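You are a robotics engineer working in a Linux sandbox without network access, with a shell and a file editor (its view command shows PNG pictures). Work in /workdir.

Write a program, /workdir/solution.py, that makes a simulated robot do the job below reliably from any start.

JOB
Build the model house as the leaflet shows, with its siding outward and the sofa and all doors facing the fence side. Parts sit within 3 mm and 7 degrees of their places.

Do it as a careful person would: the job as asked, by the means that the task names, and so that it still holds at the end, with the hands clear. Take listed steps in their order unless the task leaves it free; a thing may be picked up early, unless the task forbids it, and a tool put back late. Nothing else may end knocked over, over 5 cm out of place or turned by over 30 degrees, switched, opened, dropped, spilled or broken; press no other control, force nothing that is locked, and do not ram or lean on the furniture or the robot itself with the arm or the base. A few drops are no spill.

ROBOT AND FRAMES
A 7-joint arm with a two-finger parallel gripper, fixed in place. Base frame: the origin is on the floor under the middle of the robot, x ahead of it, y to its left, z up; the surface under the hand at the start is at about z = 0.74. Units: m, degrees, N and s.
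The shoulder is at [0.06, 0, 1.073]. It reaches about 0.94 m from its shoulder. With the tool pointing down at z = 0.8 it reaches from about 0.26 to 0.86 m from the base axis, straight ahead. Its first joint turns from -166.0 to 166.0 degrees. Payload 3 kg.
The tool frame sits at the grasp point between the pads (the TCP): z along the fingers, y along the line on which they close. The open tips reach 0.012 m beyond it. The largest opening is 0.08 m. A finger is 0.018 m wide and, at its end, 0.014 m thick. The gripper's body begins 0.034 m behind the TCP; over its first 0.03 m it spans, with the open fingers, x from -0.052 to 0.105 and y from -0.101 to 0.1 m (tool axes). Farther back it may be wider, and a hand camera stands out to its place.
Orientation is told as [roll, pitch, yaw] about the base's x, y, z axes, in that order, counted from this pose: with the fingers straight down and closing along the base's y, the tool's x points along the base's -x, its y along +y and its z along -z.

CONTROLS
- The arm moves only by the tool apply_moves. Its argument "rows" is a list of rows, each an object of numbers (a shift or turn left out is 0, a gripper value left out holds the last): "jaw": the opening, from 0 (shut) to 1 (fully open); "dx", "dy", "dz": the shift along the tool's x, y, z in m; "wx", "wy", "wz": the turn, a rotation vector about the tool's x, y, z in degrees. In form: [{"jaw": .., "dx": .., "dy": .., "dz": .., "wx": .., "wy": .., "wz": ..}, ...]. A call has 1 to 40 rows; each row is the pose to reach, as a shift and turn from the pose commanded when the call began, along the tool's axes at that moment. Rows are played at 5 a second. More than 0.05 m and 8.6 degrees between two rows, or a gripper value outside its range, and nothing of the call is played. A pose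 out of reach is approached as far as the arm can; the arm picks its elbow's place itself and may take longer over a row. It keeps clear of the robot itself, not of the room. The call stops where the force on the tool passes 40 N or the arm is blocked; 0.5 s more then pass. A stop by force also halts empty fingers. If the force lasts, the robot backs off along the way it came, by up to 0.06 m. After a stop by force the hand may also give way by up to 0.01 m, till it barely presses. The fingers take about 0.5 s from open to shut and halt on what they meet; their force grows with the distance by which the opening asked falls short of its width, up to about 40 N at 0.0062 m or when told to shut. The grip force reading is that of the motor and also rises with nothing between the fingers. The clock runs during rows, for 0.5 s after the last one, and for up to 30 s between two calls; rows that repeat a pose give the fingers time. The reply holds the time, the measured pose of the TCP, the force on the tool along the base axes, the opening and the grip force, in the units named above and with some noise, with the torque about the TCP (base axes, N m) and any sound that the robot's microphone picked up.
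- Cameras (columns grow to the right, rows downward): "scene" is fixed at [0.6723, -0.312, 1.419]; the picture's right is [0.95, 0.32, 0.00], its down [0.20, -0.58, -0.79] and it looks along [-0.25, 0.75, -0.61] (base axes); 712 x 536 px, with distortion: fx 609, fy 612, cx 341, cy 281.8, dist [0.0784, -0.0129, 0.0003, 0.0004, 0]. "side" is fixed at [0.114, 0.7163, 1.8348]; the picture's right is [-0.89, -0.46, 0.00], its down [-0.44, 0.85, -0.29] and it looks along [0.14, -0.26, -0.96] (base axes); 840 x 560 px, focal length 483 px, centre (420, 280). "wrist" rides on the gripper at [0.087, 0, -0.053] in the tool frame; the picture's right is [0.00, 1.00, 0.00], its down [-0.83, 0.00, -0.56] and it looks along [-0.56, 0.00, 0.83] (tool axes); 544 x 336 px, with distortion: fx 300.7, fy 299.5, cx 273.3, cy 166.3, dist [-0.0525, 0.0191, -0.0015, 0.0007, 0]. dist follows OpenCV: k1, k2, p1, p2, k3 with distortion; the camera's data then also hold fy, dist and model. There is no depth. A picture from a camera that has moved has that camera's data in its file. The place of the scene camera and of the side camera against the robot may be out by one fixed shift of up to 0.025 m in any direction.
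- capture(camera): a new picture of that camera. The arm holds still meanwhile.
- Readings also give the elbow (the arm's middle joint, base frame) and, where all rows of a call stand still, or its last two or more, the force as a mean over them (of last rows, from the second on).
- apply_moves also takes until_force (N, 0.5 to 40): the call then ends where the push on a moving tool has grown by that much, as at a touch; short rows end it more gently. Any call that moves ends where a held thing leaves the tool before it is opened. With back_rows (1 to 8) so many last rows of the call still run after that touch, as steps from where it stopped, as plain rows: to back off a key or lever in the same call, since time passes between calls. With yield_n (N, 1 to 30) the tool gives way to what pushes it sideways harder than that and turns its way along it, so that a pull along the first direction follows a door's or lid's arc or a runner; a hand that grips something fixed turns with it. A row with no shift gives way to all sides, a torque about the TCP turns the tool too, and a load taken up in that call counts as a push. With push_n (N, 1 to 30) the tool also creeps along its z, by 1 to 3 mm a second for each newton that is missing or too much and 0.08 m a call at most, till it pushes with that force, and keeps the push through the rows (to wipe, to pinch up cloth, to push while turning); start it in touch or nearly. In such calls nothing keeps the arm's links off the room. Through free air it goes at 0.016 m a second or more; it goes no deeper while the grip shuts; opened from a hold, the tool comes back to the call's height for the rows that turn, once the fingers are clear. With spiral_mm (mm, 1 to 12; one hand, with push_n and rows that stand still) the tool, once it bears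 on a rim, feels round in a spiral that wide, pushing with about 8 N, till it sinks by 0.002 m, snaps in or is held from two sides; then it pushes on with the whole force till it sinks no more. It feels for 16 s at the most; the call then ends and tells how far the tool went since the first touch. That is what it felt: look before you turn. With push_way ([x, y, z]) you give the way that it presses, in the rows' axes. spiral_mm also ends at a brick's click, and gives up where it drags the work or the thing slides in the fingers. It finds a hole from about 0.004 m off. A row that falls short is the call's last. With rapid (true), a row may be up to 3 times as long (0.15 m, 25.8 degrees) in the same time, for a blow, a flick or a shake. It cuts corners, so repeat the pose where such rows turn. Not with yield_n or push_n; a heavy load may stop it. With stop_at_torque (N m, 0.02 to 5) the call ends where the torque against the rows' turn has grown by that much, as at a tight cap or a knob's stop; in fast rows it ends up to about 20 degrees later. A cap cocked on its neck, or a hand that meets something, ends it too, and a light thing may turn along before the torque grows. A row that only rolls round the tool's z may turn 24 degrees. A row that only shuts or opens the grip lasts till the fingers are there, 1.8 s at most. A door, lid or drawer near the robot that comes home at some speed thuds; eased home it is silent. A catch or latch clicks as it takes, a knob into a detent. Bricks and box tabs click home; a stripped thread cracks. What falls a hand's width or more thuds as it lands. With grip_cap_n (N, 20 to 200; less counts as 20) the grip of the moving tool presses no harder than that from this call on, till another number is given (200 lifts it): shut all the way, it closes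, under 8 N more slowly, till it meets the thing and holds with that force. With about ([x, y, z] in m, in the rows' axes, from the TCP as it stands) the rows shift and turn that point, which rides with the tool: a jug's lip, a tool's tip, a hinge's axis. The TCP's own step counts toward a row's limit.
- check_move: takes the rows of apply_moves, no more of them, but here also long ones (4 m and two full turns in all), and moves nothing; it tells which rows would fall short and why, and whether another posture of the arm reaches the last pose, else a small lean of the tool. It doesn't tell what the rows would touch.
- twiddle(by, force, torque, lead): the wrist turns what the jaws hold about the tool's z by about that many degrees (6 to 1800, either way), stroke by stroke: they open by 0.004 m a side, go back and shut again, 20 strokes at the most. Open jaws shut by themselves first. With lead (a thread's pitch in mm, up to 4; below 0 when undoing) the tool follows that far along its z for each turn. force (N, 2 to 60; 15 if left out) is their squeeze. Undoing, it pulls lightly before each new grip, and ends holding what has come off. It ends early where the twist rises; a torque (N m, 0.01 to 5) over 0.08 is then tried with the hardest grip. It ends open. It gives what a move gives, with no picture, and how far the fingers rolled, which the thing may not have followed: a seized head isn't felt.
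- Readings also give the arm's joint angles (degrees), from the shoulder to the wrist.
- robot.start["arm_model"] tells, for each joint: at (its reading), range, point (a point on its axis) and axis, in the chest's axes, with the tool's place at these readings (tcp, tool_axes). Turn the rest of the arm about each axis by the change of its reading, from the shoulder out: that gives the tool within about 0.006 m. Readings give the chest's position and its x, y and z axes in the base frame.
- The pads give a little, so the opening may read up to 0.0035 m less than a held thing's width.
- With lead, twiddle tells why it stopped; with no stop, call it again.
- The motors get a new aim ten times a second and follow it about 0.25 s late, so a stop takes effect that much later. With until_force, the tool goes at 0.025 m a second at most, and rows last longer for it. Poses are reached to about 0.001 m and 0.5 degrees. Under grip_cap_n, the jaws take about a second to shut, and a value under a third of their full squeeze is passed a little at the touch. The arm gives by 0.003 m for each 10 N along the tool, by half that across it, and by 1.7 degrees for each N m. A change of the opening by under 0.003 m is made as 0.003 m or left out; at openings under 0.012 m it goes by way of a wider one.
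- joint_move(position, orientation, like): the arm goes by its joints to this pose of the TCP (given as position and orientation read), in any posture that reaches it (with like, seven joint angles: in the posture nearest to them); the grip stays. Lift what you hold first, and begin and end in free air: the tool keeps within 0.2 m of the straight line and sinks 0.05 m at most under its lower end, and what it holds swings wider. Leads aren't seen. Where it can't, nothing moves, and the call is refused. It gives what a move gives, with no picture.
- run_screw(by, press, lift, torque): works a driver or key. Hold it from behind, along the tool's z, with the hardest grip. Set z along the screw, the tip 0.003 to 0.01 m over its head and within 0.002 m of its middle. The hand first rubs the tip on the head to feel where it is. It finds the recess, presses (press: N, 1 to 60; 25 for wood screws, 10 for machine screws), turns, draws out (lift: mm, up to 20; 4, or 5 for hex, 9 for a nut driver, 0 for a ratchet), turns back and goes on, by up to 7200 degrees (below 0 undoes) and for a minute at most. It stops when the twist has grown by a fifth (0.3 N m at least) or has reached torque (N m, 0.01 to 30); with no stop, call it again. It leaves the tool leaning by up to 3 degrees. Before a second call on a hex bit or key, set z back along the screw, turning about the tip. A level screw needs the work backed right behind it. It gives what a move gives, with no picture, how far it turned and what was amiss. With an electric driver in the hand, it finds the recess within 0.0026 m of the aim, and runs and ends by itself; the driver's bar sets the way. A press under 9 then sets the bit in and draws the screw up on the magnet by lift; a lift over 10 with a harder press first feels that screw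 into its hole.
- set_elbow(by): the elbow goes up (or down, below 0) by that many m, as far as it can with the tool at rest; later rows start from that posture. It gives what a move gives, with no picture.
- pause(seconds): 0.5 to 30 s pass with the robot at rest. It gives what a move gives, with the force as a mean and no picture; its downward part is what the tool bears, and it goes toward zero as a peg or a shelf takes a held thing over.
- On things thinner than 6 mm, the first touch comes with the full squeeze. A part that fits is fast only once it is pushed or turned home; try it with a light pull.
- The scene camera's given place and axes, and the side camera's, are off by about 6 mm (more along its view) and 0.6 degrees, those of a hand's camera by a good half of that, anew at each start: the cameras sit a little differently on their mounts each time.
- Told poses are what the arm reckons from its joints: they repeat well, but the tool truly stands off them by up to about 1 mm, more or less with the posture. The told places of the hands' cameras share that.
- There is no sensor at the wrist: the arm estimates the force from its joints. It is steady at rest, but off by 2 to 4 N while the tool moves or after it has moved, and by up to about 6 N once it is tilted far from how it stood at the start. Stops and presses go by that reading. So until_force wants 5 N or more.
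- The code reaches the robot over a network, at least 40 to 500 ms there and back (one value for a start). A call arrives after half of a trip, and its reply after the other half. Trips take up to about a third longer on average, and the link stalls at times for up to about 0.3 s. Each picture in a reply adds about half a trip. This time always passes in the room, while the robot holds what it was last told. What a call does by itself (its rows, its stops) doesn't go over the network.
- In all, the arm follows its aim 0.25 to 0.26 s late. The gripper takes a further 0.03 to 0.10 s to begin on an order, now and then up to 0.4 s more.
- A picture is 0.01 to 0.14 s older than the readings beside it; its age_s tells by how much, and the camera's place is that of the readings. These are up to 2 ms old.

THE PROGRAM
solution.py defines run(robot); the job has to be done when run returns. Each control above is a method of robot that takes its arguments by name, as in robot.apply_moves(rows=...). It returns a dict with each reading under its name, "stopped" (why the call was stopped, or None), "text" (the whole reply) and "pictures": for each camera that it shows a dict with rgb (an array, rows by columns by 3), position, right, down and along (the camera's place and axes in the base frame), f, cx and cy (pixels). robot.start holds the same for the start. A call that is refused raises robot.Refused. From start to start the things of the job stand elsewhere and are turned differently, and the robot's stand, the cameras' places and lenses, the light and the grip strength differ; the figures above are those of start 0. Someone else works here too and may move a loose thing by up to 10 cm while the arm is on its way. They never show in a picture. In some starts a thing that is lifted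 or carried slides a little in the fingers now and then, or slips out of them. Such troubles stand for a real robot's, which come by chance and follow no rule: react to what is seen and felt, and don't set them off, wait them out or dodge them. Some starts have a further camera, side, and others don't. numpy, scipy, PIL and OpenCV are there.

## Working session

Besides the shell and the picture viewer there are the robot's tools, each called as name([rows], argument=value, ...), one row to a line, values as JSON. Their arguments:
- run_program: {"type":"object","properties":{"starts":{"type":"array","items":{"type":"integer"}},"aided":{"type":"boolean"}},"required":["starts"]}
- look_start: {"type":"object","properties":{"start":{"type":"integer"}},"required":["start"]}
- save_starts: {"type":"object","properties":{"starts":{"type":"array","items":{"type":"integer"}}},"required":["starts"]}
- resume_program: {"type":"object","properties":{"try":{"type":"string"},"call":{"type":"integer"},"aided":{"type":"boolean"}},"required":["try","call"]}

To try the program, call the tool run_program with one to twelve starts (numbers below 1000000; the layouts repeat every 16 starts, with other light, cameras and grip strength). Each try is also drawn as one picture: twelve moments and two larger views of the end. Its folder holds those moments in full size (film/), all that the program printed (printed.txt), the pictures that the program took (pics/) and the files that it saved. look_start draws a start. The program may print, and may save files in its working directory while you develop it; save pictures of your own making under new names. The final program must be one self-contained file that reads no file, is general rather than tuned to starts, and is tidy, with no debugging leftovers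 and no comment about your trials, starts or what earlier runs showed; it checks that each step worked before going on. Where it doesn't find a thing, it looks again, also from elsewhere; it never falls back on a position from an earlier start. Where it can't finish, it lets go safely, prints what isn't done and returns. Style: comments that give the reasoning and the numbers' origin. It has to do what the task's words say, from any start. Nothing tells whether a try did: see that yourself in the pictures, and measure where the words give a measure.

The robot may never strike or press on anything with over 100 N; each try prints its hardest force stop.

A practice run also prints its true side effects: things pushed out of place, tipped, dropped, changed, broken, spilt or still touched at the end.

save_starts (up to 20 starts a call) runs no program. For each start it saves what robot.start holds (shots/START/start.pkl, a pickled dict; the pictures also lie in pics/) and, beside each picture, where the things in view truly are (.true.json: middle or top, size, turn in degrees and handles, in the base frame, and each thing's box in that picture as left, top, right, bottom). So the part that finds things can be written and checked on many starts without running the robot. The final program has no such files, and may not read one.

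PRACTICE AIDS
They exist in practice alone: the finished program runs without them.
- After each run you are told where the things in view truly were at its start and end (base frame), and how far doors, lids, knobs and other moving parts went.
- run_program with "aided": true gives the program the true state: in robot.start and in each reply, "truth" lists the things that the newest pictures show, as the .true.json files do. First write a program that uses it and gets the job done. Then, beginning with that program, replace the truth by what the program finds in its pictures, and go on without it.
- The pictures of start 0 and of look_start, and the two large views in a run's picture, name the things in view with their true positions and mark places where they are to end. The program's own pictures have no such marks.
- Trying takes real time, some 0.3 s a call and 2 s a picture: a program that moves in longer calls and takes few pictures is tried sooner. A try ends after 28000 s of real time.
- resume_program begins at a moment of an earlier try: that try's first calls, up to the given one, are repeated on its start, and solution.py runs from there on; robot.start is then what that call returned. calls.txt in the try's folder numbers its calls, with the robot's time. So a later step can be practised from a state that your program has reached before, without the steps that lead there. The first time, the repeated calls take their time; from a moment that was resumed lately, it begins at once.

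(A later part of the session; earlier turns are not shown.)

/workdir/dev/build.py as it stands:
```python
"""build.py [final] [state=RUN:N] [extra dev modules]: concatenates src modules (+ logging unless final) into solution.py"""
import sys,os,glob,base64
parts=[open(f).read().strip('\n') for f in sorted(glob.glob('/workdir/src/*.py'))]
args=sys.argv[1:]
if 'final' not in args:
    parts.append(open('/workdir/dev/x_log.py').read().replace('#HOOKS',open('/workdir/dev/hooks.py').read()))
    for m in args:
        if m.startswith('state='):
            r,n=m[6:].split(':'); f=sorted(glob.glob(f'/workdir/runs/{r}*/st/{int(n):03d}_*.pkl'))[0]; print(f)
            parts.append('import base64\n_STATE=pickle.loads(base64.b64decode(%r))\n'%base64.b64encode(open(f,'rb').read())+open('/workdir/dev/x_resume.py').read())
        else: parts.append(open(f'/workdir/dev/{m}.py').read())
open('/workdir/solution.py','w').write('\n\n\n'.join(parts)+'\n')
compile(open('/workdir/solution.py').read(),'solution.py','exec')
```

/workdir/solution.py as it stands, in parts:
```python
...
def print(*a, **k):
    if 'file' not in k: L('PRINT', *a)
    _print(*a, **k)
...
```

```bash
cd /workdir && cat src/e_arm.py src/f_plan.py
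```

```text
# ---------------------------------------------------------------- the arm

DOWN = pose(rot=np.diag([-1.0, 1.0, -1.0]))   # the tool at orientation [0, 0, 0]
# From the arm model: the shoulder, the two long links with their elbow offset,
# and the way from the TCP back and aside to the wrist's middle joint.
SHOULDER = np.array([0.06, 0.0, 1.073])
UPPER_ARM, FOREARM, ELBOW_ASIDE, WRIST_BACK, WRIST_ASIDE = 0.316, 0.384, 0.0825, 0.207, 0.088
# The elbow is straight at 27 degrees; 40 keeps 5 mm of reach in hand.
JOINT_RANGES = np.array([(-164, 164), (-99, 99), (-164, 164), (40, 174),
                         (-164, 164), (-33, 179), (-209, 119)], float)


def dot(a, b):
    return (a * b).sum(-1, keepdims=True)


def signed_angle(a, b, axis):
    return np.degrees(np.arctan2(dot(np.cross(a, b), axis), dot(a, b)))


def reach_for(tools):
    """For one pose or many: the joint angles with the elbow straight up, the wrist and its hinge."""
    along = tools[..., :3, 2]
    flange = tools[..., :3, 3] - WRIST_BACK * along - SHOULDER
    upper, fore = np.hypot(UPPER_ARM, ELBOW_ASIDE), np.hypot(FOREARM, ELBOW_ASIDE)
    lead1, lead2 = np.arctan2(ELBOW_ASIDE, UPPER_ARM), np.arctan2(ELBOW_ASIDE, FOREARM)
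    forearm = unit(flange * [1, 1, 0])
    # The wrist's offset lies in the plane of forearm and tool, which depends on it in turn.
    for _ in range(5):
        aside = unit(forearm - dot(forearm, along) * along)
        aside *= np.sign(dot(aside * [1, 1, 0], flange))
        wrist = flange - WRIST_ASIDE * aside
        span, out = np.sqrt(dot(wrist, wrist)), unit(wrist * [1, 1, 0])
        bend = np.arccos(np.clip((span ** 2 - upper ** 2 - fore ** 2) / (2 * upper * fore), -1, 1)) + lead1 + lead2
        lift = np.arccos(np.clip((span ** 2 + upper ** 2 - fore ** 2) / (2 * span * upper), -1, 1))
        lean = np.arccos(wrist[..., 2:] / span) - lift - lead1
        forearm = np.sin(lean + bend) * out + np.cos(lean + bend) * Z
    hinge = np.cross(aside, along)
    angles = [signed_angle(X, out, Z), np.degrees(lean), 0 * lean, np.degrees(bend),
              signed_angle(np.cross(Z, out), hinge, forearm), signed_angle(forearm, along, hinge),
              wrap(signed_angle(-aside, tools[..., :3, 0], along) + 45) - 45]
    return np.concatenate(angles, -1), wrist + SHOULDER, hinge


def joint_room(angles):
    """How many degrees the tightest joint has left."""
    return np.minimum(angles - JOINT_RANGES[:, 0], JOINT_RANGES[:, 1] - angles).min(-1)


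def bearing(point):
    return np.degrees(np.arctan2(point[1] - SHOULDER[1], point[0] - SHOULDER[0]))


def stance(tool):
    """The tool's twist and lean (two angles) against the arm's own direction.

    The twist is counted so that it never runs through the last joint's stop.
    """
    rot = turn(Z, -bearing(tool[:3, 3])) @ tool @ DOWN
    roll = reach_for(tool)[0][6]
    twist = wrap(np.degrees(np.arctan2(rot[1, 0] - rot[0, 1], rot[0, 0] + rot[1, 1])) + roll) - roll
    return np.r_[twist, np.degrees(step_of(rot @ turn(Z, -twist))[3:5])]


def with_stance(point, angles):
    lean = from_step(np.radians([0, 0, 0, angles[1], angles[2], 0]))
    return pose(point) @ turn(Z, bearing(point)) @ lean @ turn(Z, angles[0]) @ DOWN


def swing(a, b):
    """Poses on the way from a to b: straight, but bent round the robot where it is near."""
    near = min(0.30, *(np.linalg.norm((t[:3, 3] - SHOULDER)[:2]) for t in (a, b)))
    first, last = stance(a), stance(b)
    count = int(max(apart(a, b)[0] / 0.025, np.abs(last - first).max() / 10)) + 1
    out = [a]
    for share in np.arange(1, count + 1) / count:
        point = (1 - share) * a[:3, 3] + share * b[:3, 3] - SHOULDER
        point[:2] *= max(1, near / np.linalg.norm(point[:2]))
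        out.append(with_stance(point + SHOULDER, first + share * (last - first)))
    return out


def between(a, b, share):
    return a @ from_step(share * step_of(inv(a) @ b))


class Trouble(Exception):
    """A step went wrong; the next try starts from what is seen then."""


class Arm:
    """Moves the tool through poses, and keeps the last readings.

    Rows count from the commanded pose, which is never told. It is reckoned as the aim,
    with a Kalman filter that learns from the readings in free air.
    """
    ROW_SHIFT, ROW_TURN = 0.045, 8.0   # just under the limits for a row
    # The joints stick, so the tool stops about this far from its aim (m and radians).
    SCATTER = np.diag([0.4 * MM] * 3 + [np.radians(0.2)] * 3) ** 2

    def __init__(self, robot):
        self.robot, self.skew, self.gripping = robot, np.eye(4), False
        self.note(robot.start)
        self.aim, self.doubt = self.at, self.SCATTER
        # The camera's told place agrees with the readings in height, unless it is off along its view.
        first = View(robot.start["pictures"]["wrist"])
        self.told_ahead = (first.tool - self.at)[2, 3] / first.told[2, 2]

    def note(self, reply):
        rot = Rotation.from_euler("xyz", reply["orientation"], degrees=True).as_matrix()
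        self.at = self.skew @ pose(reply["position"], rot) @ DOWN
        self.width, self.joints = reply["grip_width"], np.array(reply["joint angles"])
        self.force, self.stopped = np.array(reply["ft_force"]), reply["stopped"]

    def play(self, poses, opening=None, **options):
        """One call; tells whether the tool got to the last pose."""
        start = self.aim
        steps = [step_of(inv(start) @ p) for p in poses]
        rows = [dict(zip(("dx", "dy", "dz", "wx", "wy", "wz"), map(float, np.r_[s[:3], np.degrees(s[3:])])))
                for s in steps]
        for row in rows if opening is not None else ():
            row["jaw"] = float(np.clip(opening / FULL_OPENING, 0, 1))
        try:
            self.note(self.robot.apply_moves(rows=rows, **options))
        except self.robot.Refused as refusal:
            raise Trouble(f"a move was refused ({refusal})") from refusal
        there = not self.stopped and apart(self.at, poses[-1])[0] < 6 * MM
        if self.stopped and "row's line" in self.stopped:
            line = [between(a, b, share) for a, b in zip([start, *poses], poses) for share in np.linspace(0, 1, 21)]
            self.aim = min(line, key=lambda p: np.linalg.norm((p - self.at)[:3, 3]))
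        else:
            self.aim = poses[-1] if there else self.at
        carry = carry_over(pose((start - self.aim)[:3, 3]))
        self.doubt = carry @ self.doubt @ carry.T + self.SCATTER * ([0.05] * 3 + [0.002] * 3 if there else 0.5)
        if self.gripping and (self.width < 2 * MM or "left the tool" in (self.stopped or "")):
            self.gripping = False
            raise Trouble("it slipped out of the fingers")
        return there

    def learn(self):
        """Corrects the aim by a reading in free air."""
        gain = self.doubt @ np.linalg.inv(self.doubt + self.SCATTER)
        error = gain @ np.r_[(self.at - self.aim)[:3, 3], step_of(self.at @ inv(self.aim))[3:]]
        self.aim = pose(self.aim[:3, 3] + error[:3], (from_step(error) @ self.aim)[:3, :3])
        self.doubt = self.doubt - gain @ self.doubt

    def go(self, path, opening=None, row=ROW_SHIFT, **options):
        """Follows a list of poses, starting and ending gently; tells whether it got there."""
        path = [self.aim, *path]
        sizes = [apart(a, b) for a, b in zip(path, path[1:])]
        marks = np.cumsum([0] + [max(d / row, angle / self.ROW_TURN, 1e-6) for d, angle in sizes])
        ease = np.ones(int(marks[-1]) + 3 if marks[-1] > 1 else 1)
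        if len(ease) > 4:
            ease[[1, -2]] = 0.7
        if len(ease) > 2:
            ease[[0, -1]] = 0.35
        poses = []
        for mark in np.cumsum(ease) / ease.sum() * marks[-1]:
            k = min(np.searchsorted(marks, mark), len(sizes)) - 1
            poses.append(between(path[k], path[k + 1], (mark - marks[k]) / (marks[k + 1] - marks[k])))
        while poses:
            # Rotation vectors count from the call's first pose, so a call turns by less than half a turn.
            count = next((i for i, p in enumerate(poses[:40]) if apart(self.aim, p)[1] > 170), 40)
            if not self.play(poses[:count], opening, **options):
                return False
            poses = poses[count:]
        if not options:
            self.learn()
        return True

    def grip(self, opening, **options):
        self.gripping = False
        self.play([self.aim], opening, **options)

    def feel_down(self, push, width):
        """Presses straight down and feels round in a spiral for the way in."""
        self.play([self.aim] * 3, push_n=push, spiral_mm=width / MM, push_way=(-self.aim[2, :3]).tolist())
        self.aim = self.at

    def raise_elbow(self):
        """Over many moves the elbow creeps aside, where it could meet the leaflet or a joint's stop."""
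        if abs(self.joints[2]) > 45:
            self.note(self.robot.set_elbow(by=0.2))
            self.doubt = self.doubt + self.SCATTER
            self.learn()

    def jump(self, tool):
        """Goes by the joints, into the posture with the elbow up; tells whether it could."""
        angles = Rotation.from_matrix((tool @ DOWN)[:3, :3]).as_euler("xyz", degrees=True)
        try:
            self.note(self.robot.joint_move(position=tool[:3, 3].tolist(), orientation=angles.tolist(),
                                            like=reach_for(tool)[0].tolist()))
        except self.robot.Refused:
            return False
        self.aim, self.doubt = self.at, self.SCATTER
        return not self.stopped

    def look(self):
        """A picture. Its told place and the readings differ by a nearly steady shift of about 1 mm;
        the readings are brought into the pictures' frame."""
        view = View(self.robot.capture(camera="wrist")["pictures"]["wrist"], self.width, self.told_ahead)
        change = pose(0.4 * (view.tool - self.at)[:3, 3])
        self.skew, self.at, self.aim = change @ self.skew, change @ self.at, change @ self.aim
        return view


def aimed(target, heading, dip, distance):
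    """The tool pose whose camera looks at a point, along a heading and this far below level."""
    own_dip = np.degrees(np.arcsin(TOLD_MOUNT[2, 2]))
    tool = turn(Z, heading) @ turn(Y, dip - own_dip) @ DOWN
    return pose(target - apply(tool @ TOLD_MOUNT, distance * Z)) @ tool
# ---------------------------------------------------------------- planning grasps

def skin(corners, step):
    """Points about a step apart (mm in, m out) on the faces of a convex solid."""
    points = []
    for a, b, c in corners[ConvexHull(corners).simplices]:
        n = int(max(np.linalg.norm([a - b, b - c, c - a], axis=1)) / step) + 1
        points += [a + (b - a) * i / n + (c - a) * j / n for i in range(n + 1) for j in range(n + 1 - i)]
    _, first = np.unique(np.round(np.array(points) / step), axis=0, return_index=True)
    return np.r_[corners, np.array(points)[first]] * MM


@functools.cache
def skin_of(shape):
    return np.concatenate([skin(corners / MM, 5) for corners in shape.corners])


# The hand in tool axes, from its data and side views: body, plug, camera, its bracket and the
# last link with its handle. A finger has a straight tip, 17 mm long, and a slanting shank.
HAND = np.concatenate([
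    skin(np.r_[box(36, 202, (-35, -34)), box(64, 206, (-105, -95))], 8),
    skin(box((-53, -20), 36, (-100, -44)), 8), skin(box((72, 106), 40, (-75, -36)), 8),
    skin(box((20, 85), 30, (-100, -58)), 12), skin(drum(190, -150, -108, 16), 20)])
HAND_CORNERS = HAND[ConvexHull(HAND).vertices]
FINGER_SKIN = np.r_[skin(box(18, (0, 14.2), (-5, 12)), 3),
                    skin(np.r_[box(18, (0, 16), (-7, -6)), box(21, (0, 27), (-34, -19))], 4)]
PAD_SPOTS = np.array([(x, 0, z) for x in np.arange(-7.5, 8) for z in range(-4, 12)])   # one for each square mm
MARGINS = (-7, -5, -2, 0, 2, 5, 9)   # mm by which a grasp may lie inside the edge of a face
WRIST_RADIUS = 0.062
STANDOFF = 0.06   # this far above a grasp, the part is in the middle of the hand camera's picture
BACK = 0.025      # and this far back from it, the pads are off the part


def finger_points(opening):
    one = FINGER_SKIN + opening / 2 * Y
    return np.r_[one, one * [1, -1, 1]]


def backed(tool, distance=BACK):
    """The tool drawn back from a grasp: as straight up as its pads can slide along the part."""
    return pose(distance * unit(Z - tool[2, 1] * tool[:3, 1])) @ tool


class Room:
    """Obstacles, each with all that lies under it: what clears them can also go straight up."""

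    def __init__(self, bodies, floor):
        solids = [(planes @ inv(body.at), apply(body.at, corners))
                  for body in bodies for planes, corners in zip(body.shape.solids, body.shape.corners)]
        self.floor = floor
        self.planes = [planes[planes[:, 2] > -0.5] for planes, _ in solids]
        self.lows = np.reshape([corners.min(0) - Z for _, corners in solids], (-1, 3))
        self.highs = np.reshape([corners.max(0) for _, corners in solids], (-1, 3))

    def gap(self, points, enough):
        """The least distance (a lower bound) of the points from the obstacles, up to enough."""
        axes = np.ascontiguousarray(points.T)
        low, high = axes.min(1), axes.max(1)
        least = min(enough, low[2] - self.floor)
        for k in np.flatnonzero(np.maximum(low - self.highs, self.lows - high).max(1) < least):
            near = ((axes < self.highs[k, :, None] + least) & (axes > self.lows[k, :, None] - least)).all(0)
            if near.any():
                least = min(least, outside(self.planes[k], points[near]).min())
        return least

    def hand_gap(self, tool, wrist, hinge, enough):
        """The same for the hand without its fingers, and for the wrist."""
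        wrist = wrist + np.outer([-0.05, 0, 0.05], hinge)
        return min(self.gap(apply(tool, HAND), enough), self.gap(wrist, enough + WRIST_RADIUS) - WRIST_RADIUS)

    def passes(self, tools, load, margin):
        """Whether the arm reaches all these poses with room round the hand and its load."""
        angles, wrists, hinges = reach_for(np.array(tools))
        return joint_room(angles).min() > 0 and all(
            min(self.gap(apply(tool, load), margin), self.hand_gap(tool, wrist, hinge, margin)) > 0.99 * margin
            for tool, wrist, hinge in zip(tools, wrists, hinges))


class Grasp:
    """The tool's pose in a part's frame, the width between the pads, the area (square mm)
    that a pad covers, and how poor a hold it is."""

    def __init__(self, tool, width, area, cost):
        self.tool, self.width, self.area, self.cost = tool, width, area, cost


def grasps_across(shape, corners, k):
    """The grasps that close along one axis of a box, every 10 degrees round that axis (in mm)."""
    low, high = corners.min(0), corners.max(0)
    middle, half, closing = (low + high) / 2, (high - low) / 2, np.eye(3)[k]
    face = [n for n in range(3) if n != k]
    # A face narrower than the pad is held as well as it can be once the pad covers it.
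    full = np.prod(np.minimum(2 * half[face], 16))
    for angle in range(0, 360, 10):
        along = apply(turn(closing, angle), -np.eye(3)[face[1]])
        axes = np.c_[np.cross(closing, along), closing, along]
        marks, deepest = [[middle[n]] for n in range(3)], np.full(3, np.nan)
        for n in face:
            marks[n] += [middle[n] + s * (half[n] - d) for s in (-1, 1) for d in MARGINS if d < half[n]]
            if abs(along[n]) > 0.6 and half[n] < 6:
                # A part that lies flat is taken with the fingertips 1.4 mm off what it lies on.
                floor = (shape.high if along[n] > 0 else shape.low)[n] / MM
                deepest[n] = floor - np.sign(along[n]) * (np.abs(axes[n]) @ (9, 0, 12) + 1.4)
                marks[n] += [deepest[n], deepest[n] - np.sign(along[n])]
        for point in itertools.product(*marks):
            pad = PAD_SPOTS @ axes.T + point
            on = (np.abs(pad - middle) <= half + 0.01).all(1)
            if on.sum() < (8 if (point == deepest).any() else 0.4 * full):
                continue
            # A narrow face under the pads' back edge alone gets wedged there.
            if PAD_SPOTS[on, 2].max() < 9:
                continue
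            # Off-centre holds let the part's weight and the push of seating it turn it.
            lever = pad[on].mean(0) - shape.middle / MM
            cost = (4 * max(0, 1 - on.sum() / full) + 20 / on.sum() + 0.03 * np.linalg.norm(lever[:2])
                    + 0.03 * abs(PAD_SPOTS[on, 0].mean()) + 0.008 * half[k])
            yield pose(np.multiply(point, MM), axes), 2 * half[k] * MM, on.sum(), cost


@functools.cache
def grasps_of(shape):
    out = []
    for corners, axes in shape.grips:
        for axis in axes:
            for tool, width, *rest in grasps_across(shape, corners, "xyz".index(axis)):
                behind = ((tool[:3, 3] - shape.hull) @ tool[:3, 2]).max()
                if (shape.clearance(apply(tool, finger_points(width + 1 * MM))).min() > 0
                        and (behind < 0.030 or shape.clearance(apply(tool, HAND[::3])).min() > 4 * MM)):
                    out += [Grasp(tool @ turn(Z, flip), width, *rest) for flip in (0, 180)]
    return out, np.array([g.tool for g in out]), np.array([g.cost for g in out])


@functools.cache
def rests_of(shape):
    """The ways to leave a part over a spot of the table: (pose, pose that it settles in, how unwelcome).

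    A squat part may also be let go with a lean, from which it falls upright.
    """
    hulls = [ConvexHull(corners) for corners in shape.corners]
    centre = np.average([(h.min_bound + h.max_bound) / 2 for h in hulls], 0, [h.volume for h in hulls])

    def lying(rot):
        points = apply(rot, shape.hull - centre)
        return shift(z=-points[:, 2].min()) @ rot @ pose(-centre)

    def height(rot):
        return apply(lying(rot), centre)[2]

    def tipping(rot, give):
        """The lean that it stands, on those points that come within some mm of the table."""
        points = apply(lying(rot), shape.hull)
        foot = points[points[:, 2] < give * MM, :2]
        return np.degrees(np.arctan2(min(foot.max(0).min(), -foot.min(0).max()), height(rot)))

    out = [(lying(side), lying(side), 1.5 + 10 / max(tipping(side, 0.1), 2))
           for side in SIDES_UP if tipping(side, 2) > 2.5]
    for axis in (X, -X, Y, -Y) if tipping(SIDES_UP[0], 0.1) > 15 else ():
        # It falls back as long as leaning it further would still raise its centre of weight.
        limit = next(a for a in range(180) if height(turn(axis, a + 1)) < height(turn(axis, a)))
        out += [(lying(turn(axis, lean)), out[0][0], 1.5 + 10 / (limit - lean) + lean / 10)
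                for lean in {10, min(20, limit - 7), limit - 7}]
    ups = [min(tuple(np.round(rest[2, :3] @ like[:3, :3], 2) + 0.0) for like in shape.likes) for rest, _, _ in out]
    return list(dict(zip(ups, out)).values())


class Hold:
    """A way to have a grasp on a part that lies somewhere: in which of its like poses, and how wide."""

    def __init__(self, like, opening, cost):
        self.like, self.opening, self.cost = like, opening, cost


class Leg:
    """One carry: from a start to an end, with one grasp."""

    def __init__(self, start, end, index):
        self.start, self.index, self.grasp = start.body, index, start.grasps[index]
        self.take = start.hold(index, True)
        self.cost = self.grasp.cost + self.take.cost + end.hold(index, False).cost


class Stand:
    """All grasps on a part in one pose, for leaving it and for taking it.

    Their costs start as cheap lower bounds, and are made true on demand.
    """

    def __init__(self, body, room, in_slot=False):
        self.body, self.room, self.judged = body, room, {}
        self.grasps, tools, self.grasp_costs = grasps_of(body.shape)
        # The play of a slot lets the jaws take a part 5 degrees aslant, which gains 2 cm of reach.
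        slants = [shift(z=-TAB_DEEP / 2 * MM) @ turn(X, a) @ shift(z=TAB_DEEP / 2 * MM) for a in (-5, 5) if in_slot]
        self.likes = [slant @ like for slant in [np.eye(4), *slants] for like in body.shape.likes]
        tools = body.at @ np.array(self.likes)[:, None] @ tools
        lean = np.degrees(np.arccos(np.clip(-tools[..., 2, 2], -1, 1)))
        fair = lean < 82
        tools, lean = tools[fair], lean[fair]
        hand = (tools[:, 2, :3] @ HAND_CORNERS.T).min(1) + tools[:, 2, 3] - room.floor
        tips = tools[:, 2, 3] - np.abs(tools[:, 2, :3]) @ (9 * MM, 0, 12 * MM) - room.floor
        clear = (hand > 4 * MM) & (tips > 1 * MM)
        fair[fair], tools, lean = clear, tools[clear], lean[clear]
        angles = reach_for(tools)[0]
        joints = np.minimum(joint_room(angles), joint_room(reach_for(raised(tools, 1.5 * STANDOFF))[0]))
        self.strain = np.full(fair.shape, np.inf, np.float32)
        self.strain[fair] = np.where(joints > 3, lean / 30 + (lean / 40) ** 2 + 0.002 * np.abs(angles[:, 6])
                                     + np.maximum(0, 20 / np.maximum(joints, 3) - 1) / 2, np.inf)
        self.strain[len(body.shape.likes):] += 2
        cramp = np.zeros(fair.shape, np.float32)
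        cramp[fair] = np.maximum(0, 15 * MM / hand[clear] - 1) + np.maximum(0, 5 * MM / tips[clear] - 2)
        self.bounds = self.strain + cramp
        self.costs = {taking: self.bounds.min(0) for taking in (False, True)}

    def judge(self, k, index, taking):
        grasp, shape = self.grasps[index], self.body.shape
        tool = self.body.at @ self.likes[k] @ grasp.tool
        ends = [tool, backed(tool)] if abs(tool[2, 1]) > 0.1 else [tool]
        hand = best = None
        for spare in (7 * MM, 4 * MM, 2 * MM) if taking else (3 * MM, 2 * MM):
            # Openings under 12 mm are made by way of a wider one.
            opening = float(np.clip(grasp.width + 2 * spare, 12.5 * MM, FULL_OPENING))
            points = finger_points(opening)
            gap = min(self.room.gap(apply(end, points), 2.5 * MM) for end in ends)
            if gap > 1 * MM:
                hand = hand or min(self.room.hand_gap(end, *reach_for(end)[1:], 15 * MM) for end in ends)
                if hand < 4 * MM:
                    return None
                # The fingers must also get past the part itself on their way down or up.
                way = [tool, backed(tool, 0.008), backed(tool), raised(backed(tool), 0.02)]
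                own = shape.clearance(np.concatenate([apply(inv(self.body.at) @ p, points) for p in way])).min()
                cost = 5 * MM / gap - 2 + max(0, (5 if taking else 3) * MM / max(own, 1e-6) - 1)
                if own > 0.9 * MM and (best is None or cost < best[0]):
                    best = cost, opening
                if cost < 0.01:
                    break
        return best and Hold(self.likes[k], best[1], best[0] + self.strain[k, index] + 15 * MM / hand - 1)

    def hold(self, index, taking):
        """The best Hold for one grasp, or None."""
        if (index, taking) not in self.judged:
            best = None
            for k in np.argsort(self.bounds[:, index]):
                if self.bounds[k, index] >= (best.cost - 0.05 if best else np.inf):
                    break
                hold = self.judge(k, index, taking)
                if hold and (best is None or hold.cost < best.cost):
                    best = hold
            self.judged[index, taking] = best
            self.costs[taking][index] = best.cost if best else np.inf
        return self.judged[index, taking]

    def freedom(self):
        """About how many grasps have room to take the part, from a sample."""
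        fair = np.random.default_rng(0).permutation(np.argwhere(np.isfinite(self.bounds)))
        return len(fair) * np.mean([bool(self.judge(k, index, True)) for k, index in fair[:40]] or [0])

    def bounds_to(self, end):
        return self.grasp_costs + self.costs[True] + end.costs[False]

    def carry_to(self, end, start_first=False):
        """The cheapest Leg to another Stand, or None. The more cramped one is best judged first."""
        bounds, best = self.bounds_to(end), None
        ends = [(self, True), (end, False)][::1 if start_first else -1]
        for tried, index in enumerate(np.argsort(bounds)):
            # The longer the search has lasted, the less a small gain is worth.
            if bounds[index] >= (best.cost - 0.1 - 0.004 * tried if best else np.inf):
                break
            if all(stand.hold(index, taking) for stand, taking in ends):
                best = min(filter(None, (best, Leg(self, end, index))), key=lambda leg: leg.cost)
        return best


def cheapest_way(stops, tolls):
    """From the first stop to the second, by way of any others: (cost, first Leg, where that ends).

    A stop is the Stand in which the part is left, and the one in which it is taken again.
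    The shortest way by lower bounds is made true leg by leg, till it holds.
    """
    ends, starts = zip(*stops)
    bounds = {start: [start.bounds_to(end).min() for end in ends] for start in set(starts)}
    weights, legs = np.array([bounds[start] for start in starts]), {}
    while True:
        costs, before = dijkstra(np.where(np.isfinite(weights), weights + tolls, 0), indices=0,
                                 return_predecessors=True)
        if np.isinf(costs[1]):
            return None
        way = [1]
        while way[0] != 0:
            way.insert(0, before[way[0]])
        untried = [pair for pair in zip(way, way[1:]) if pair not in legs]
        if not untried:
            return costs[1], legs[0, way[1]], way[1]
        a, b = untried[0] if untried[0][0] == 0 else untried[-1]
        legs[a, b] = starts[a].carry_to(ends[b], start_first=a == 0)
        for i, j in [(a, k) for k in range(len(stops))] + [(k, b) for k in range(len(stops))]:
            if (i, j) not in legs:
                weights[i, j] = starts[i].bounds_to(ends[j]).min()
        weights[a, b] = legs[a, b].cost if legs[a, b] else np.inf
```

```bash
cd /workdir && cat src/g_move.py src/h_survey.py src/h_track.py; cat dev/mcdrag.py
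```

```text
# ---------------------------------------------------------------- moving among the things

TABLE = 0.74          # roughly; it is measured on the base
CLEAR = 0.02          # kept round the hand and its load on the way
TALLEST = {"thing": 0.30, "part": 0.09, "loose part": 0.06}   # leaflet, wall in the rack, roof


class Mover:
    """Knows what lies where, and moves the hand among it."""

    def __init__(self, robot):
        self.arm, self.sight = Arm(robot), Tracer()
        self.things, self.carriers = {}, {}
        self.table, self.top = TABLE, None
        self.unknown = TALLEST["thing"]   # up to this height something unknown may stand anywhere
        self.held = None
        self.lost = {}   # parts that aren't where they were, at their last known poses

    def put(self, body, carrier=None):
        self.things[body.name], self.carriers[body.name] = body, carrier

    def follow(self, body):
        """Takes a new pose of a known thing; what it carries moves along."""
        move = body.at @ inv(self.things[body.name].at)
        self.things[body.name] = body
        for rider in list(self.things.values()):
            if self.carriers[rider.name] == body.name:
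                self.follow(rider.moved(move @ rider.at))

    def others(self, name=None):
        """All that may hide the named thing."""
        return [b for b in [*self.things.values(), self.held] if b and b.name != name]

    def room(self, without=None, unknown=0.0):
        return Room([b for b in self.things.values() if b.name != without], self.table + unknown)

    def load(self, opening):
        points = finger_points(max(opening or 0, self.arm.width))
        return np.r_[points, apply(self.held.at, skin_of(self.held.shape))] if self.held else points

    def margin(self):
        """A lost part may lie on top of anything."""
        return TALLEST["loose part"] if self.lost else CLEAR

    def way_to(self, target, opening=None):
        """Up, across and down, no higher than the things in between require; None if there is none."""
        room, load, start = self.room(unknown=self.unknown), self.load(opening), self.arm.aim
        for level in np.arange(min(start[2, 3], target[2, 3]), self.table + 0.45, 0.015):
            path = swing(*(raised(p, max(0, level - p[2, 3])) for p in (start, target)))
            if room.passes(path, load, self.margin()):
                return [*path, target]
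        return None

    def travel(self, target, opening=None):
        self.arm.raise_elbow()
        path = self.way_to(target, opening)
        if not (path and self.arm.go(path, opening)):
            self.go_round(target, opening)

    def go_round(self, target, opening):
        """Where the straight way fails, the arm goes by its joints, high above everything."""
        high = self.table + TALLEST["thing"] + 0.1
        above = [with_stance(np.r_[(SHOULDER + (p[:3, 3] - SHOULDER) * min(1, 0.6 / np.linalg.norm(p[:3, 3] - SHOULDER)))[:2], high],
                             (np.clip(stance(p)[0], -100, 190), 0, 0)) for p in (self.arm.aim, target)]
        self.arm.go(self.way_to(above[0]) or [raised(self.arm.aim, high - self.arm.aim[2, 3])])
        path = self.arm.jump(above[1]) and self.way_to(target, opening)
        if not (path and self.arm.go(path, opening)):
            raise Trouble("the arm can't get there")

    def look_at(self, target, distance, dip, headings):
        """A picture of a point, from the first of these headings that the arm has room for."""
        room, load = self.room(unknown=self.unknown), self.load(FULL_OPENING)
        for farther, steeper in ((0, 0), (0, 8), (0, -8), (0.04, 0), (0.04, 16), (0.04, -16), (0.1, 0), (0.1, 25), (0.1, -25)):
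            for heading in headings:
                tool = aimed(target, heading, dip + steeper, distance + farther)
                if joint_room(reach_for(tool)[0]) > 8 and room.passes([tool], load, self.margin()):
                    self.travel(tool, None if self.held else FULL_OPENING)
                    return self.arm.look()
        return None
# ---------------------------------------------------------------- the survey

LIKELY, SURE = 1.0, 1.35   # of a Finding's merit: edges and paint each count up to 1
LEAD = 0.06                # what one way round must have over the other to be believed


def lawn_in(picture):
    """Roughly where a fixed camera sees the most grass green within reach, or None."""
    view = View(picture)
    red, green, blue = cv2.split(view.smooth)
    rows, columns = np.nonzero((green > 1.18 * red) & (green > 1.35 * blue) & (green > 25))
    rays = np.c_[(np.c_[columns, rows] - view.centre) / view.focal, np.ones(len(rows))] @ view.told[:3, :3].T
    points = view.told[:3, 3] + rays * (TABLE - view.told[2, 3]) / rays[:, 2:]
    points = points[np.linalg.norm(points - SHOULDER, axis=1) < 0.94]
    if len(points) < 200:
        return None
    points = points[np.linalg.norm(points - np.median(points, axis=0), axis=1) < 1.1 * BASE.radius]
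    return np.percentile(points, [3, 97], axis=0).mean(0) if len(points) else None


class Surveyor(Mover):
    """Finds the things on the table with the hand camera."""

    def survey(self):
        self.views = []
        self.find_base()
        self.find_leaflet()
        self.unknown = TALLEST["part"]
        self.scan(0)
        self.calibrate()
        self.find_table()
        self.find_rack()
        for name, shape in LOOSE.items():
            self.put(self.find(name, shape))
        self.unknown, self.views = TALLEST["loose part"], []

    def add_view(self, target, distance, dip, headings):
        view = self.look_at(np.array(target), distance, dip, headings)
        self.views += [view] if view else []
        return [view] if view else []

    def find_base(self):
        hints = [lawn_in(picture) for name, picture in self.arm.robot.start["pictures"].items() if name != "wrist"]
        ahead = bearing(self.arm.at[:3, 3])
        sweep = [apply(flat(*SHOULDER[:2], TABLE, ahead + a), 0.52 * X) for a in (0, 35, -35, 70, -70)]
        for point in [h for h in hints if h is not None] + sweep:
            for aside in (25, -25):
                self.add_view(point, 0.43, 64, [bearing(point) + aside, bearing(point)])
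            self.sight.take_white(self.views)
            found = self.candidates(self.views, "base", BASE, point, 0.35)
            if found and found[0].paint > 0.5:
                body, _ = self.sight.fit(self.views, found[0].body, [], (10, 10, 10, 1, 1, 3), (12, 8, 5, 3))
                return self.put(body)
        raise Trouble("the base wasn't found")

    def find_leaflet(self):
        """It stands behind the base and faces the robot; the hand has to keep off it."""
        base = self.things["base"]
        away = base.at @ turn(Z, 0 if base.at[:2, 1] @ base.at[:2, 3] > 0 else 180)
        body, behind = Body("leaflet", LEAFLET, away), apply(away, (0, 0.22, 0.04))
        for aside in (0, 20, -20):
            starts = [away @ flat(0, 0.2, BASE.low[2], a) for a in range(-33, 34, 3)]
            found = self.sight.locate(self.views[-4:], body, [base], starts, 0.15, (5, 5, 5, 1, 1, 3))[0]
            if found.merit > LIKELY:
                return self.put(found.body)
            self.add_view(behind, 0.5, 50, [bearing(behind) + aside])
        raise Trouble("the leaflet wasn't found")

    def scan(self, aside):
        """Two rows of pictures along the table, which the leaflet stands square to."""
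        square = flat(*self.things["base"].at[:2, 3], self.table, yaw_of(self.things["leaflet"].at))
        heading = yaw_of(square) + 90 + aside
        near = [(x, -0.185, 0.35, 80) for x in (-0.33, -0.11, 0.11, 0.33, 0.5)]
        far = [(x, y, 0.38, 62) for x, y in ((0.5, 0.11), (0.3, 0.13), (-0.35, 0))]
        for x, y, distance, dip in near + far:
            point = apply(square, (x, y, 0))
            self.add_view(point, distance, dip, [heading, bearing(point)])
        self.sight.take_white(self.views)

    def calibrate(self):
        """The base seen with the hand turned all round tells where the camera really sits."""
        middle = self.things["base"].at[:3, 3]
        for aside, dip in ((150, 72), (75, 56), (-80, 56)):
            self.add_view(middle, 0.3, dip, bearing(middle) + aside * np.array([1, 0.85, 0.7]))
        base, _ = self.sight.fit(self.views, self.things["base"], self.others("base"), (10, 10, 10, 0.3, 0.3, 3),
                                 (12, 8, 5, 3, 2), calibrate=True)
        # The base leaves the camera's height open by a few mm; the fingers in the pictures settle it.
        rough, known, fits = self.sight.mount, fingers(FULL_OPENING), []
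        for nearer in (0, 2.5 * MM, -2.5 * MM):
            self.sight.mount = shift(z=nearer) @ rough
            body, _ = self.sight.fit(self.views, base, self.others("base"), (3, 3, 3, 0.2, 0.2, 1), (10, 6, 4, 2),
                                     calibrate=True, known=known)
            edges = np.mean([self.sight.quality(self.views, b, self.others(b.name))[0] for b in [body, *known]])
            fits.append((edges, body, self.sight.mount))
        edges, base, self.sight.mount = max(fits, key=lambda fit: fit[0])
        if edges < 0.5:
            raise Trouble("the camera couldn't be calibrated")
        self.table = base.at[2, 3] + BASE.low[2]
        self.put(self.standing(base))
        self.put(self.sight.fit(self.views, self.standing(self.things["leaflet"]), self.others("leaflet"),
                                RESTING, (8, 5, 3))[0])

    def find_table(self):
        """Its edges bound the search for parts, and tell where the wall and the furniture are."""
        leaflet = self.things["leaflet"].at
        starts = [leaflet @ flat(0, -0.1, 0, a) for a in np.arange(-18, 18.1, 1.5)]
        for aside in (30, -30, None):
            best, *rivals = self.sight.locate(self.views, Body("table", TABLE_TOP, leaflet), self.others(), starts,
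                                              0.2, (10, 10, 0.5, 0.05, 0.05, 1))
            # Its rim is pale on pale, so it need only stand out from the other tries.
            if best.edges > 0.4 or best.edges > 2 * max([0.1] + [rival.edges for rival in rivals]):
                self.top = best.body.moved(flat(*best.body.at[:2, 3], self.table, yaw_of(best.body.at)))
                return self.put(Body("surroundings", SURROUNDINGS, self.top.at))
            if aside:
                self.scan(aside)
        raise Trouble("the table's edges weren't found")

    def standing(self, body):
        """The body set level on the table."""
        return body.moved(flat(*body.at[:2, 3], self.table - body.shape.low[2], yaw_of(body.at)))

    def candidates(self, views, name, shape, centre, span):
        """Findings of a shape standing on the table at the likeliest patches of paint, the best first."""
        others, room, found = self.others(name), self.room(name, -1), []
        height = self.table + min(0.6 * (shape.high - shape.low)[2], 0.025)
        feet = self.sight.seeds(views, shape, height, centre, span, others) * [1, 1, 0] + self.table * Z
        if self.top:
            feet = feet[TABLE_TOP.clearance(apply(inv(self.top.at), feet - 0.01 * Z)) < 10 * MM]
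        for foot in [f for f in feet if room.gap(f[None], 5 * MM) > 4 * MM][:6]:
            near = self.sight.best_views(views, foot, 3)
            if near and not (found and found[-1].merit > SURE):
                found.append(self.sight.standing_near(near, Body(name, shape, np.eye(4)), others, self.table,
                                                      foot, 0.01 + 0.5 * shape.radius))
        return sorted(found, key=lambda f: -f.merit)

    def confirm(self, views, finding):
        """Looks closer, and at its front or back, unless a Finding is plain; gives a body or None."""
        name, shape, close = finding.body.name, finding.body.shape, []
        for look in range(3):
            middle = apply(finding.body.at, shape.middle)
            seen, lead = close + self.sight.best_views(views, middle, 2 if close else 3), np.inf
            if close:
                finding = self.sight.standing_near(seen, finding.body, self.others(name), self.table, middle,
                                                   0.005 + 0.2 * shape.radius)
            if shape.period == 360 and shape is not FULL_RACK:
                finding, rival = self.sight.either_way(seen, finding.body, self.others(name))
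                lead = finding.merit - rival.merit
            if close and finding.merit < LIKELY:
                return None
            if (finding.merit > SURE or close) and lead > LEAD / (1 + len(close)):
                return self.standing(finding.body)
            if look < 2:
                faces = yaw_of(finding.body.at) + np.array([90, -90, 60, -60, 120, -120])
                headings = faces if shape.period == 360 else bearing(middle) + np.array([0, 45, -45, 90])
                headings = sorted(headings, key=lambda h: abs(wrap(h - bearing(middle) - 30)))
                self.put(finding.body)
                close += self.add_view(middle, 0.19 + shape.radius, 50, np.roll(headings, -3 * look))
                del self.things[name]
        return None

    def find(self, name, shape):
        """Looks for a thing in the pictures so far, then in new ones from other sides."""
        for aside in (30, -30, None):
            found = self.candidates(self.views, name, shape, self.things["base"].at[:2, 3], 0.75)
            for finding in [f for f in found if f.merit > 0.8 * LIKELY][:3]:
                body = self.confirm(self.views, finding)
                if body:
                    return body
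            if aside:
                self.scan(aside)
        raise Trouble(f"the {name} wasn't found")

    def find_rack(self):
        """Finds the rack and its end with the fences, then which wall stands where and which way round."""
        self.put(self.standing(self.find("rack", FULL_RACK)))
        rack, views = self.things["rack"].at, []
        middle = apply(rack, 0.03 * Z)
        for heading in sorted(yaw_of(rack) + np.array([90, -90]), key=lambda h: abs(wrap(h - bearing(middle)))):
            views += self.add_view(middle, 0.28, 58, heading + np.array([0, 15, -15, 30, -30]))
            rack = max((self.fences_on(views, rack @ turn(Z, way)) for way in (0, 180)),
                       key=lambda found: sum(f.merit for f in found))
            self.put(rack[0].body)
            contents = rack[1:] + self.walls_on(views, rack[0].body.at)
            rack = rack[0].body.at
            if len(contents) == 6 and min(f.merit for f in contents) > LIKELY:
                for finding in contents:
                    at = flat(*finding.body.at[:2, 3], rack[2, 3], yaw_of(finding.body.at))
                    self.put(finding.body.moved(at), "rack")
                # Each slot takes a part that is no longer than the one it held, either way round.
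                self.slots = [(Place("rack", (*slot, 0, yaw), TAB_DEEP), np.ptp(finding.body.shape.hull[:, 0]))
                              for slot, finding in zip(RACK_FENCE_SLOTS + RACK_WALL_SLOTS, contents) for yaw in (0, 180)]
                return
        raise Trouble("the parts in the rack couldn't be told apart")

    def fences_on(self, views, at):
        """Findings of a rack about this pose and of the two fences in it."""
        views = views + self.sight.best_views(self.views, at[:3, 3], 2)
        rack = self.sight.locate(views, Body("rack", FULL_RACK, at), self.others("rack"), [at], 10 * MM)[0]
        rack.body = self.standing(rack.body)
        slots = [rack.body.at @ shift(x * MM, y * MM) for x, y in RACK_FENCE_SLOTS]
        fences = [self.sight.locate(views, Body(f"fence {k + 1}", FENCE, slot), [rack.body], [slot], 4 * MM)[0]
                  for k, slot in enumerate(slots)]
        return [Finding(Body("rack", RACK, rack.body.at), rack.edges, rack.paint), *fences]

    def walls_on(self, views, at):
        """Findings of the four walls in the rack, or none if two orders fit about as well."""
        unnamed = [Body(f"wall {k + 1}", WALLS["end wall"], at @ shift(x * MM, y * MM))
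                   for k, (x, y) in enumerate(RACK_WALL_SLOTS)]
        found = [{shape: self.sight.either_way(views, Body(wall.name, shape, wall.at), self.others() + unnamed)[0]
                  for shape in WALLS.values()} for wall in unnamed]
        wanted = [step.shape for step in STEPS if step.shape in WALLS.values()]
        orders = [[slot[shape] for slot, shape in zip(found, order)] for order in set(itertools.permutations(wanted))]
        best, rival = sorted(orders, key=lambda order: -sum(w.merit for w in order))[:2]
        return best if sum(w.merit - r.merit for w, r in zip(best, rival)) > LEAD else []
# ---------------------------------------------------------------- keeping track

# Leeways for a fit, in mm along and degrees about the axes of the base frame or, in hand, of the tool.
LEVEL = (3, 3, 0.5, 0.1, 0.1, 1)
PLAY = (0.5, 0.5, 0.1, 0.1, 0.1, 0.4)
IN_RACK = (2, 2, 0.3, 0.7, 0.7, 1)
IN_HAND = (0.7, 0.15, 0.3, 0.3, 0.8, 0.3)
SLIPPED = (0.4, 0.15, 0.6, 0.3, 1, 0.3)
SEATED = (1, 1, 1.5, 1, 1, 2)
MOVED = 0.13   # the job says by up to 10 cm


class Tracker(Surveyor):
    """Measures the things again as the work goes on, and finds those that have strayed."""

    def __init__(self, robot):
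        super().__init__(robot)
        self.used = {"base": "base", "rack": "rack"}   # the thing that each step has chosen, by name

    def spot(self, place):
        """The level frame of a Place."""
        return (self.things[self.used[place.carrier]] if place.carrier else self.top).at @ place.at

    def goal(self, place):
        return self.spot(place) @ place.rest

    def sits(self, part, place):
        """Within the job's 3 mm and 7 degrees, and with no corner left up on a rim (5 mm at least)."""
        goal, shape = self.goal(place), part.shape
        off = misplacement(shape, part.at, goal)
        moves = (apply(off, [shape.middle, *shape.hull]) - [shape.middle, *shape.hull]) @ goal[:3, :3].T
        return np.linalg.norm(moves[0]) < 3 * MM and apart(off, np.eye(4))[1] < 7 and np.abs(moves[:, 2]).max() < 3 * MM

    def stand_under(self, name):
        return self.stand_under(self.carriers[name]) if self.carriers[name] else name

    def stand_of(self, part):
        return Stand(part, self.room(part.name), in_slot=self.carriers[part.name] == "rack")

    def lose(self, name):
        self.lost[name] = self.things.pop(name)

    def look_round(self, point, distance, dip):
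        views = [self.look_at(point, distance, dip, bearing(point) + aside + np.array([0, 25, -25]))
                 for aside in (-80, 0, 80, 160)]
        # Where there is no room to look from any side, a look from where the hand is has to do.
        return [view for view in views if view] or [self.arm.look()]

    def see_stand(self, views, name):
        """Measures the base or the rack anew. Where it has been moved, the hand goes to look for it."""
        old, others = self.standing(self.things[name]), self.others(name)
        body, _ = self.sight.fit(views, old, others, LEVEL)
        found = self.sight.judge(views, body, others)
        # Close over the house, the little paint in view lies in its shadow.
        if found.merit > LIKELY or found.edges > 0.6 or not self.sight.shows(views, old, others):
            return self.follow(body)
        views = self.look_round(apply(old.at, old.shape.middle), 0.42, 72)
        others = [b for b in others if b.held or self.stand_under(b.name) != name]
        starts = turned_about_middle(old.shape, old.at, Z, range(-60, 61, 3))
        self.follow(self.standing(self.sight.locate(views, old, others, starts, MOVED)[0].body))
        body, _ = self.sight.fit(views, self.things[name], self.others(name), LEVEL)
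        if self.sight.judge(views, body, self.others(name)).merit < LIKELY:
            self.follow(old)
            raise Trouble(f"the {name} wasn't found")
        self.follow(body)

    def see_carrier(self, views, name):
        """Measures what stands on the table under the named thing, then that thing itself."""
        self.see_stand(views, self.stand_under(name))
        if self.carriers[name]:
            self.follow(self.sight.fit(views, self.things[name], self.others(name), PLAY, (3, 2))[0])

    def see_part(self, views, name):
        """A Finding of a part about where it was."""
        part = self.things[name]
        if self.carriers[name]:
            return self.sight.locate(views, part, self.others(name), [part.at], 5 * MM, IN_RACK)[0]
        near = turned_about_middle(part.shape, part.at, Z, (-8, -4, 0, 4, 8) if part.shape.period else [0])
        return self.sight.locate(views, part, self.others(name), near, 8 * MM)[0]

    def see_held(self, view, blocked):
        """Measures how the part sits in the fingers.

        The picture tells little along the line of sight, but a part's weight or a push
        can only slide it up or down the pads, and turn it. That is rare, so it has to be
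        plain in the picture; a little less so once the part has been blocked on its way.
        """
        held, others = self.held, self.others(self.held.name)
        up = unit(self.arm.at[2, :3] * [1, 0, 1])
        _, points, pixels, normals = self.sight.outline(view, held, others)

        def slid_by(height):
            starts = [pose(height * up) @ turn(Y, angle) @ held.at for angle in range(-12, 13, 3)]
            return self.sight.locate([view], held, others, starts, 4 * MM, SLIPPED, (up, 0.1 * np.cross(Y, up)), 1)[0]

        def plain(found):
            if held.shape in WALLS.values():   # seen edge on it hardly seems to move, but its edges are sharp
                return found.support > 1.3 * stayed.support + 10
            move = self.sight.in_camera(view, found.body) @ inv(self.sight.in_camera(view, held))
            # Close up, rounded edges are 2 or 3 pixels off their model anyway.
            moved = np.abs(dot(view.pixels(apply(move, points))[0] - pixels, normals)) > 4
            return moved.sum() > 0.15 * len(moved) and found.support > (1.3 if blocked else 2) * stayed.support + 10

        stayed = self.sight.judge([view], self.sight.fit([view], held, others, IN_HAND, (4, 2))[0], others)
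        slid = filter(plain, map(slid_by, (-7 * MM, 0, 7 * MM)))
        self.held = max([stayed, *slid], key=lambda found: found.support).body

    def side_view(self, name, tool):
        """A picture across the hand camera's view at a grasp, where thin parts stand edge on."""
        part = self.things[name]
        middle, distance = apply(part.at, part.shape.middle), 0.17 + part.shape.radius

        def hidden(heading):
            eye = (aimed(middle, heading, 52, distance) @ TOLD_MOUNT)[:3, 3]
            return cast(eye, middle[None], self.others(name))[0][0] < 0.95

        view = self.look_at(middle, distance, 52, sorted(yaw_of(tool) + np.array([90, -90, 50, -50]), key=hidden))
        return [view] if view else []

    def open_to(self, views, name):
        """Whether a built part can be judged. One under a floor or a roof is hidden, and also held down."""
        part, others = self.things[name], self.others(name)
        top = apply(part.at, [part.shape.high * Z])
        return cast(top[0] + Z, top, others)[0][0] == 1 and self.sight.shows(views, part, others)

    def seen_at(self, views, name, place):
        """Whether the pictures show a part in its place, rather than partly or wholly up on the rim."""
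        part, starts = self.things[name], []
        for axis, long in zip(part.at[:3, :2].T, (part.shape.high - part.shape.low)[1::-1]):
            tilt = min(10, np.degrees(place.entry / long))
            starts += turned_about_middle(part.shape, raised(part.at, place.entry / 2), axis, (-tilt, tilt))
        found = [self.sight.locate(views, part, self.others(name), [start], 5 * MM, SEATED, keep=1)[0]
                 for start in [part.at, raised(part.at, place.entry), *starts]]
        # It was felt to go in, which settles a near tie.
        best = max(found, key=lambda f: f.merit + LEAD / 2 * self.sits(f.body, place))
        return best.merit > 0.9 * LIKELY and self.sits(best.body, place)

    def find_again(self, name, home):
        """Looks for a lost part: round where it was last, then all over the table."""
        old = self.lost[name]

        def trace(views, centre, span, hints):
            ground = Ground([*self.others(), self.top], centre, span, self.table)
            hints = [*hints, *(self.goal(place) for place in [home] + [slot for slot, _ in self.slots])]
            return self.sight.trace(views, old, self.others(), ground, hints, max(home.entry, TAB_DEEP * MM))

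        for aside in (None, 0, 30):
            if aside is None:
                centre, span = np.r_[apply(old.at, old.shape.middle)[:2], self.table + 0.03], 0.2
                views = self.look_round(centre, 0.33, 68)
            else:
                centre, span = self.top.at[:3, 3], 0.7
                self.scan(aside)
                views, self.views = self.views + self.look_round(self.things["base"].at[:3, 3], 0.36, 68), []
            for stand in ("base", "rack"):
                self.see_stand(views, stand)
            found = trace(views, centre, span, [old.at])
            middle = apply(found.body.at, old.shape.middle)
            views = self.look_round(middle, 0.17 + old.shape.radius, 58) if found.merit > 0.5 * LIKELY else []
            found = trace(views, middle, old.shape.radius + 0.03, [found.body.at]) if views else found
            if views and found.merit > LIKELY:
                del self.lost[name]
                in_rack = any(self.sits(found.body, slot) for slot, _ in self.slots)
                return self.put(self.settled(found.body), "rack" if in_rack else None)
        raise Trouble(f"the {name} wasn't found")

    def settled(self, part):
        """A part that seems to lie level on the table, the base or the rack is taken to do so exactly."""
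        up, middle = part.at[2, :3], pose(apply(part.at, part.shape.middle))
        side = np.sign(up) * (np.abs(up) > np.cos(np.radians(3)))
        if not side.any():
            return part
        level = middle @ from_step(np.r_[0, 0, 0, np.cross(part.at[:3, :3] @ side, Z)]) @ inv(middle) @ part.at
        floors = [self.table, self.things["base"].at[2, 3], self.things["rack"].at[2, 3]]
        gap = min(apply(level, part.shape.hull)[:, 2].min() - floors, key=abs)
        return part.moved(raised(level, -gap)) if abs(gap) < 2 * MM else part
"""mcdrag.py seeds: simulated greedy pushes until a route exists"""
__name__='x'; exec(open('/workdir/dev/mc.py').read())
def drag_sim(b,name,place,tag):
    for k in range(3):
        t=time.time(); part=b.things[name]; r=b.route(part,place)
        print(tag,k,'in base',np.round(apply(inv(b.things['base'].at)@part.at,part.shape.middle)/MM),leg_text(b,r)[:60],flush=True)
        if r: return
        try: first,last=b.plan_push(part)
        except Trouble: print('   no push'); return
        w=(last-first)[:3,3]; w=w-RUN_UP*unit(w); C=apply(part.at,part.shape.hull)+w; dz=b.floors_under(C,name).max()-C[:,2].min()
        print('   push %.0f mm'%(1e3*np.linalg.norm(w)),'drop %.0f'%(1e3*dz),'stance',np.round(stance(first)),'%.0fs'%(time.time()-t))
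        b.follow(part.moved(pose(w+dz*Z)@part.at))
if 'drag_sim' and sys.argv[1:] and sys.argv[1].isdigit():
    for seed in map(int,sys.argv[1:]):
        b,run,step,name=case(seed); drag_sim(b,name,step.place,f'{seed} {step.name}')
```

```bash
cd /workdir && python dev/build.py && python -c "import ast,sys; ast.parse(open('solution.py').read()); print('ok')" && grep -c "" solution.py && grep -n "^def run" solution.py
```

```text
ok
2577
2467:def run(robot):
2573:def run(robot):
```

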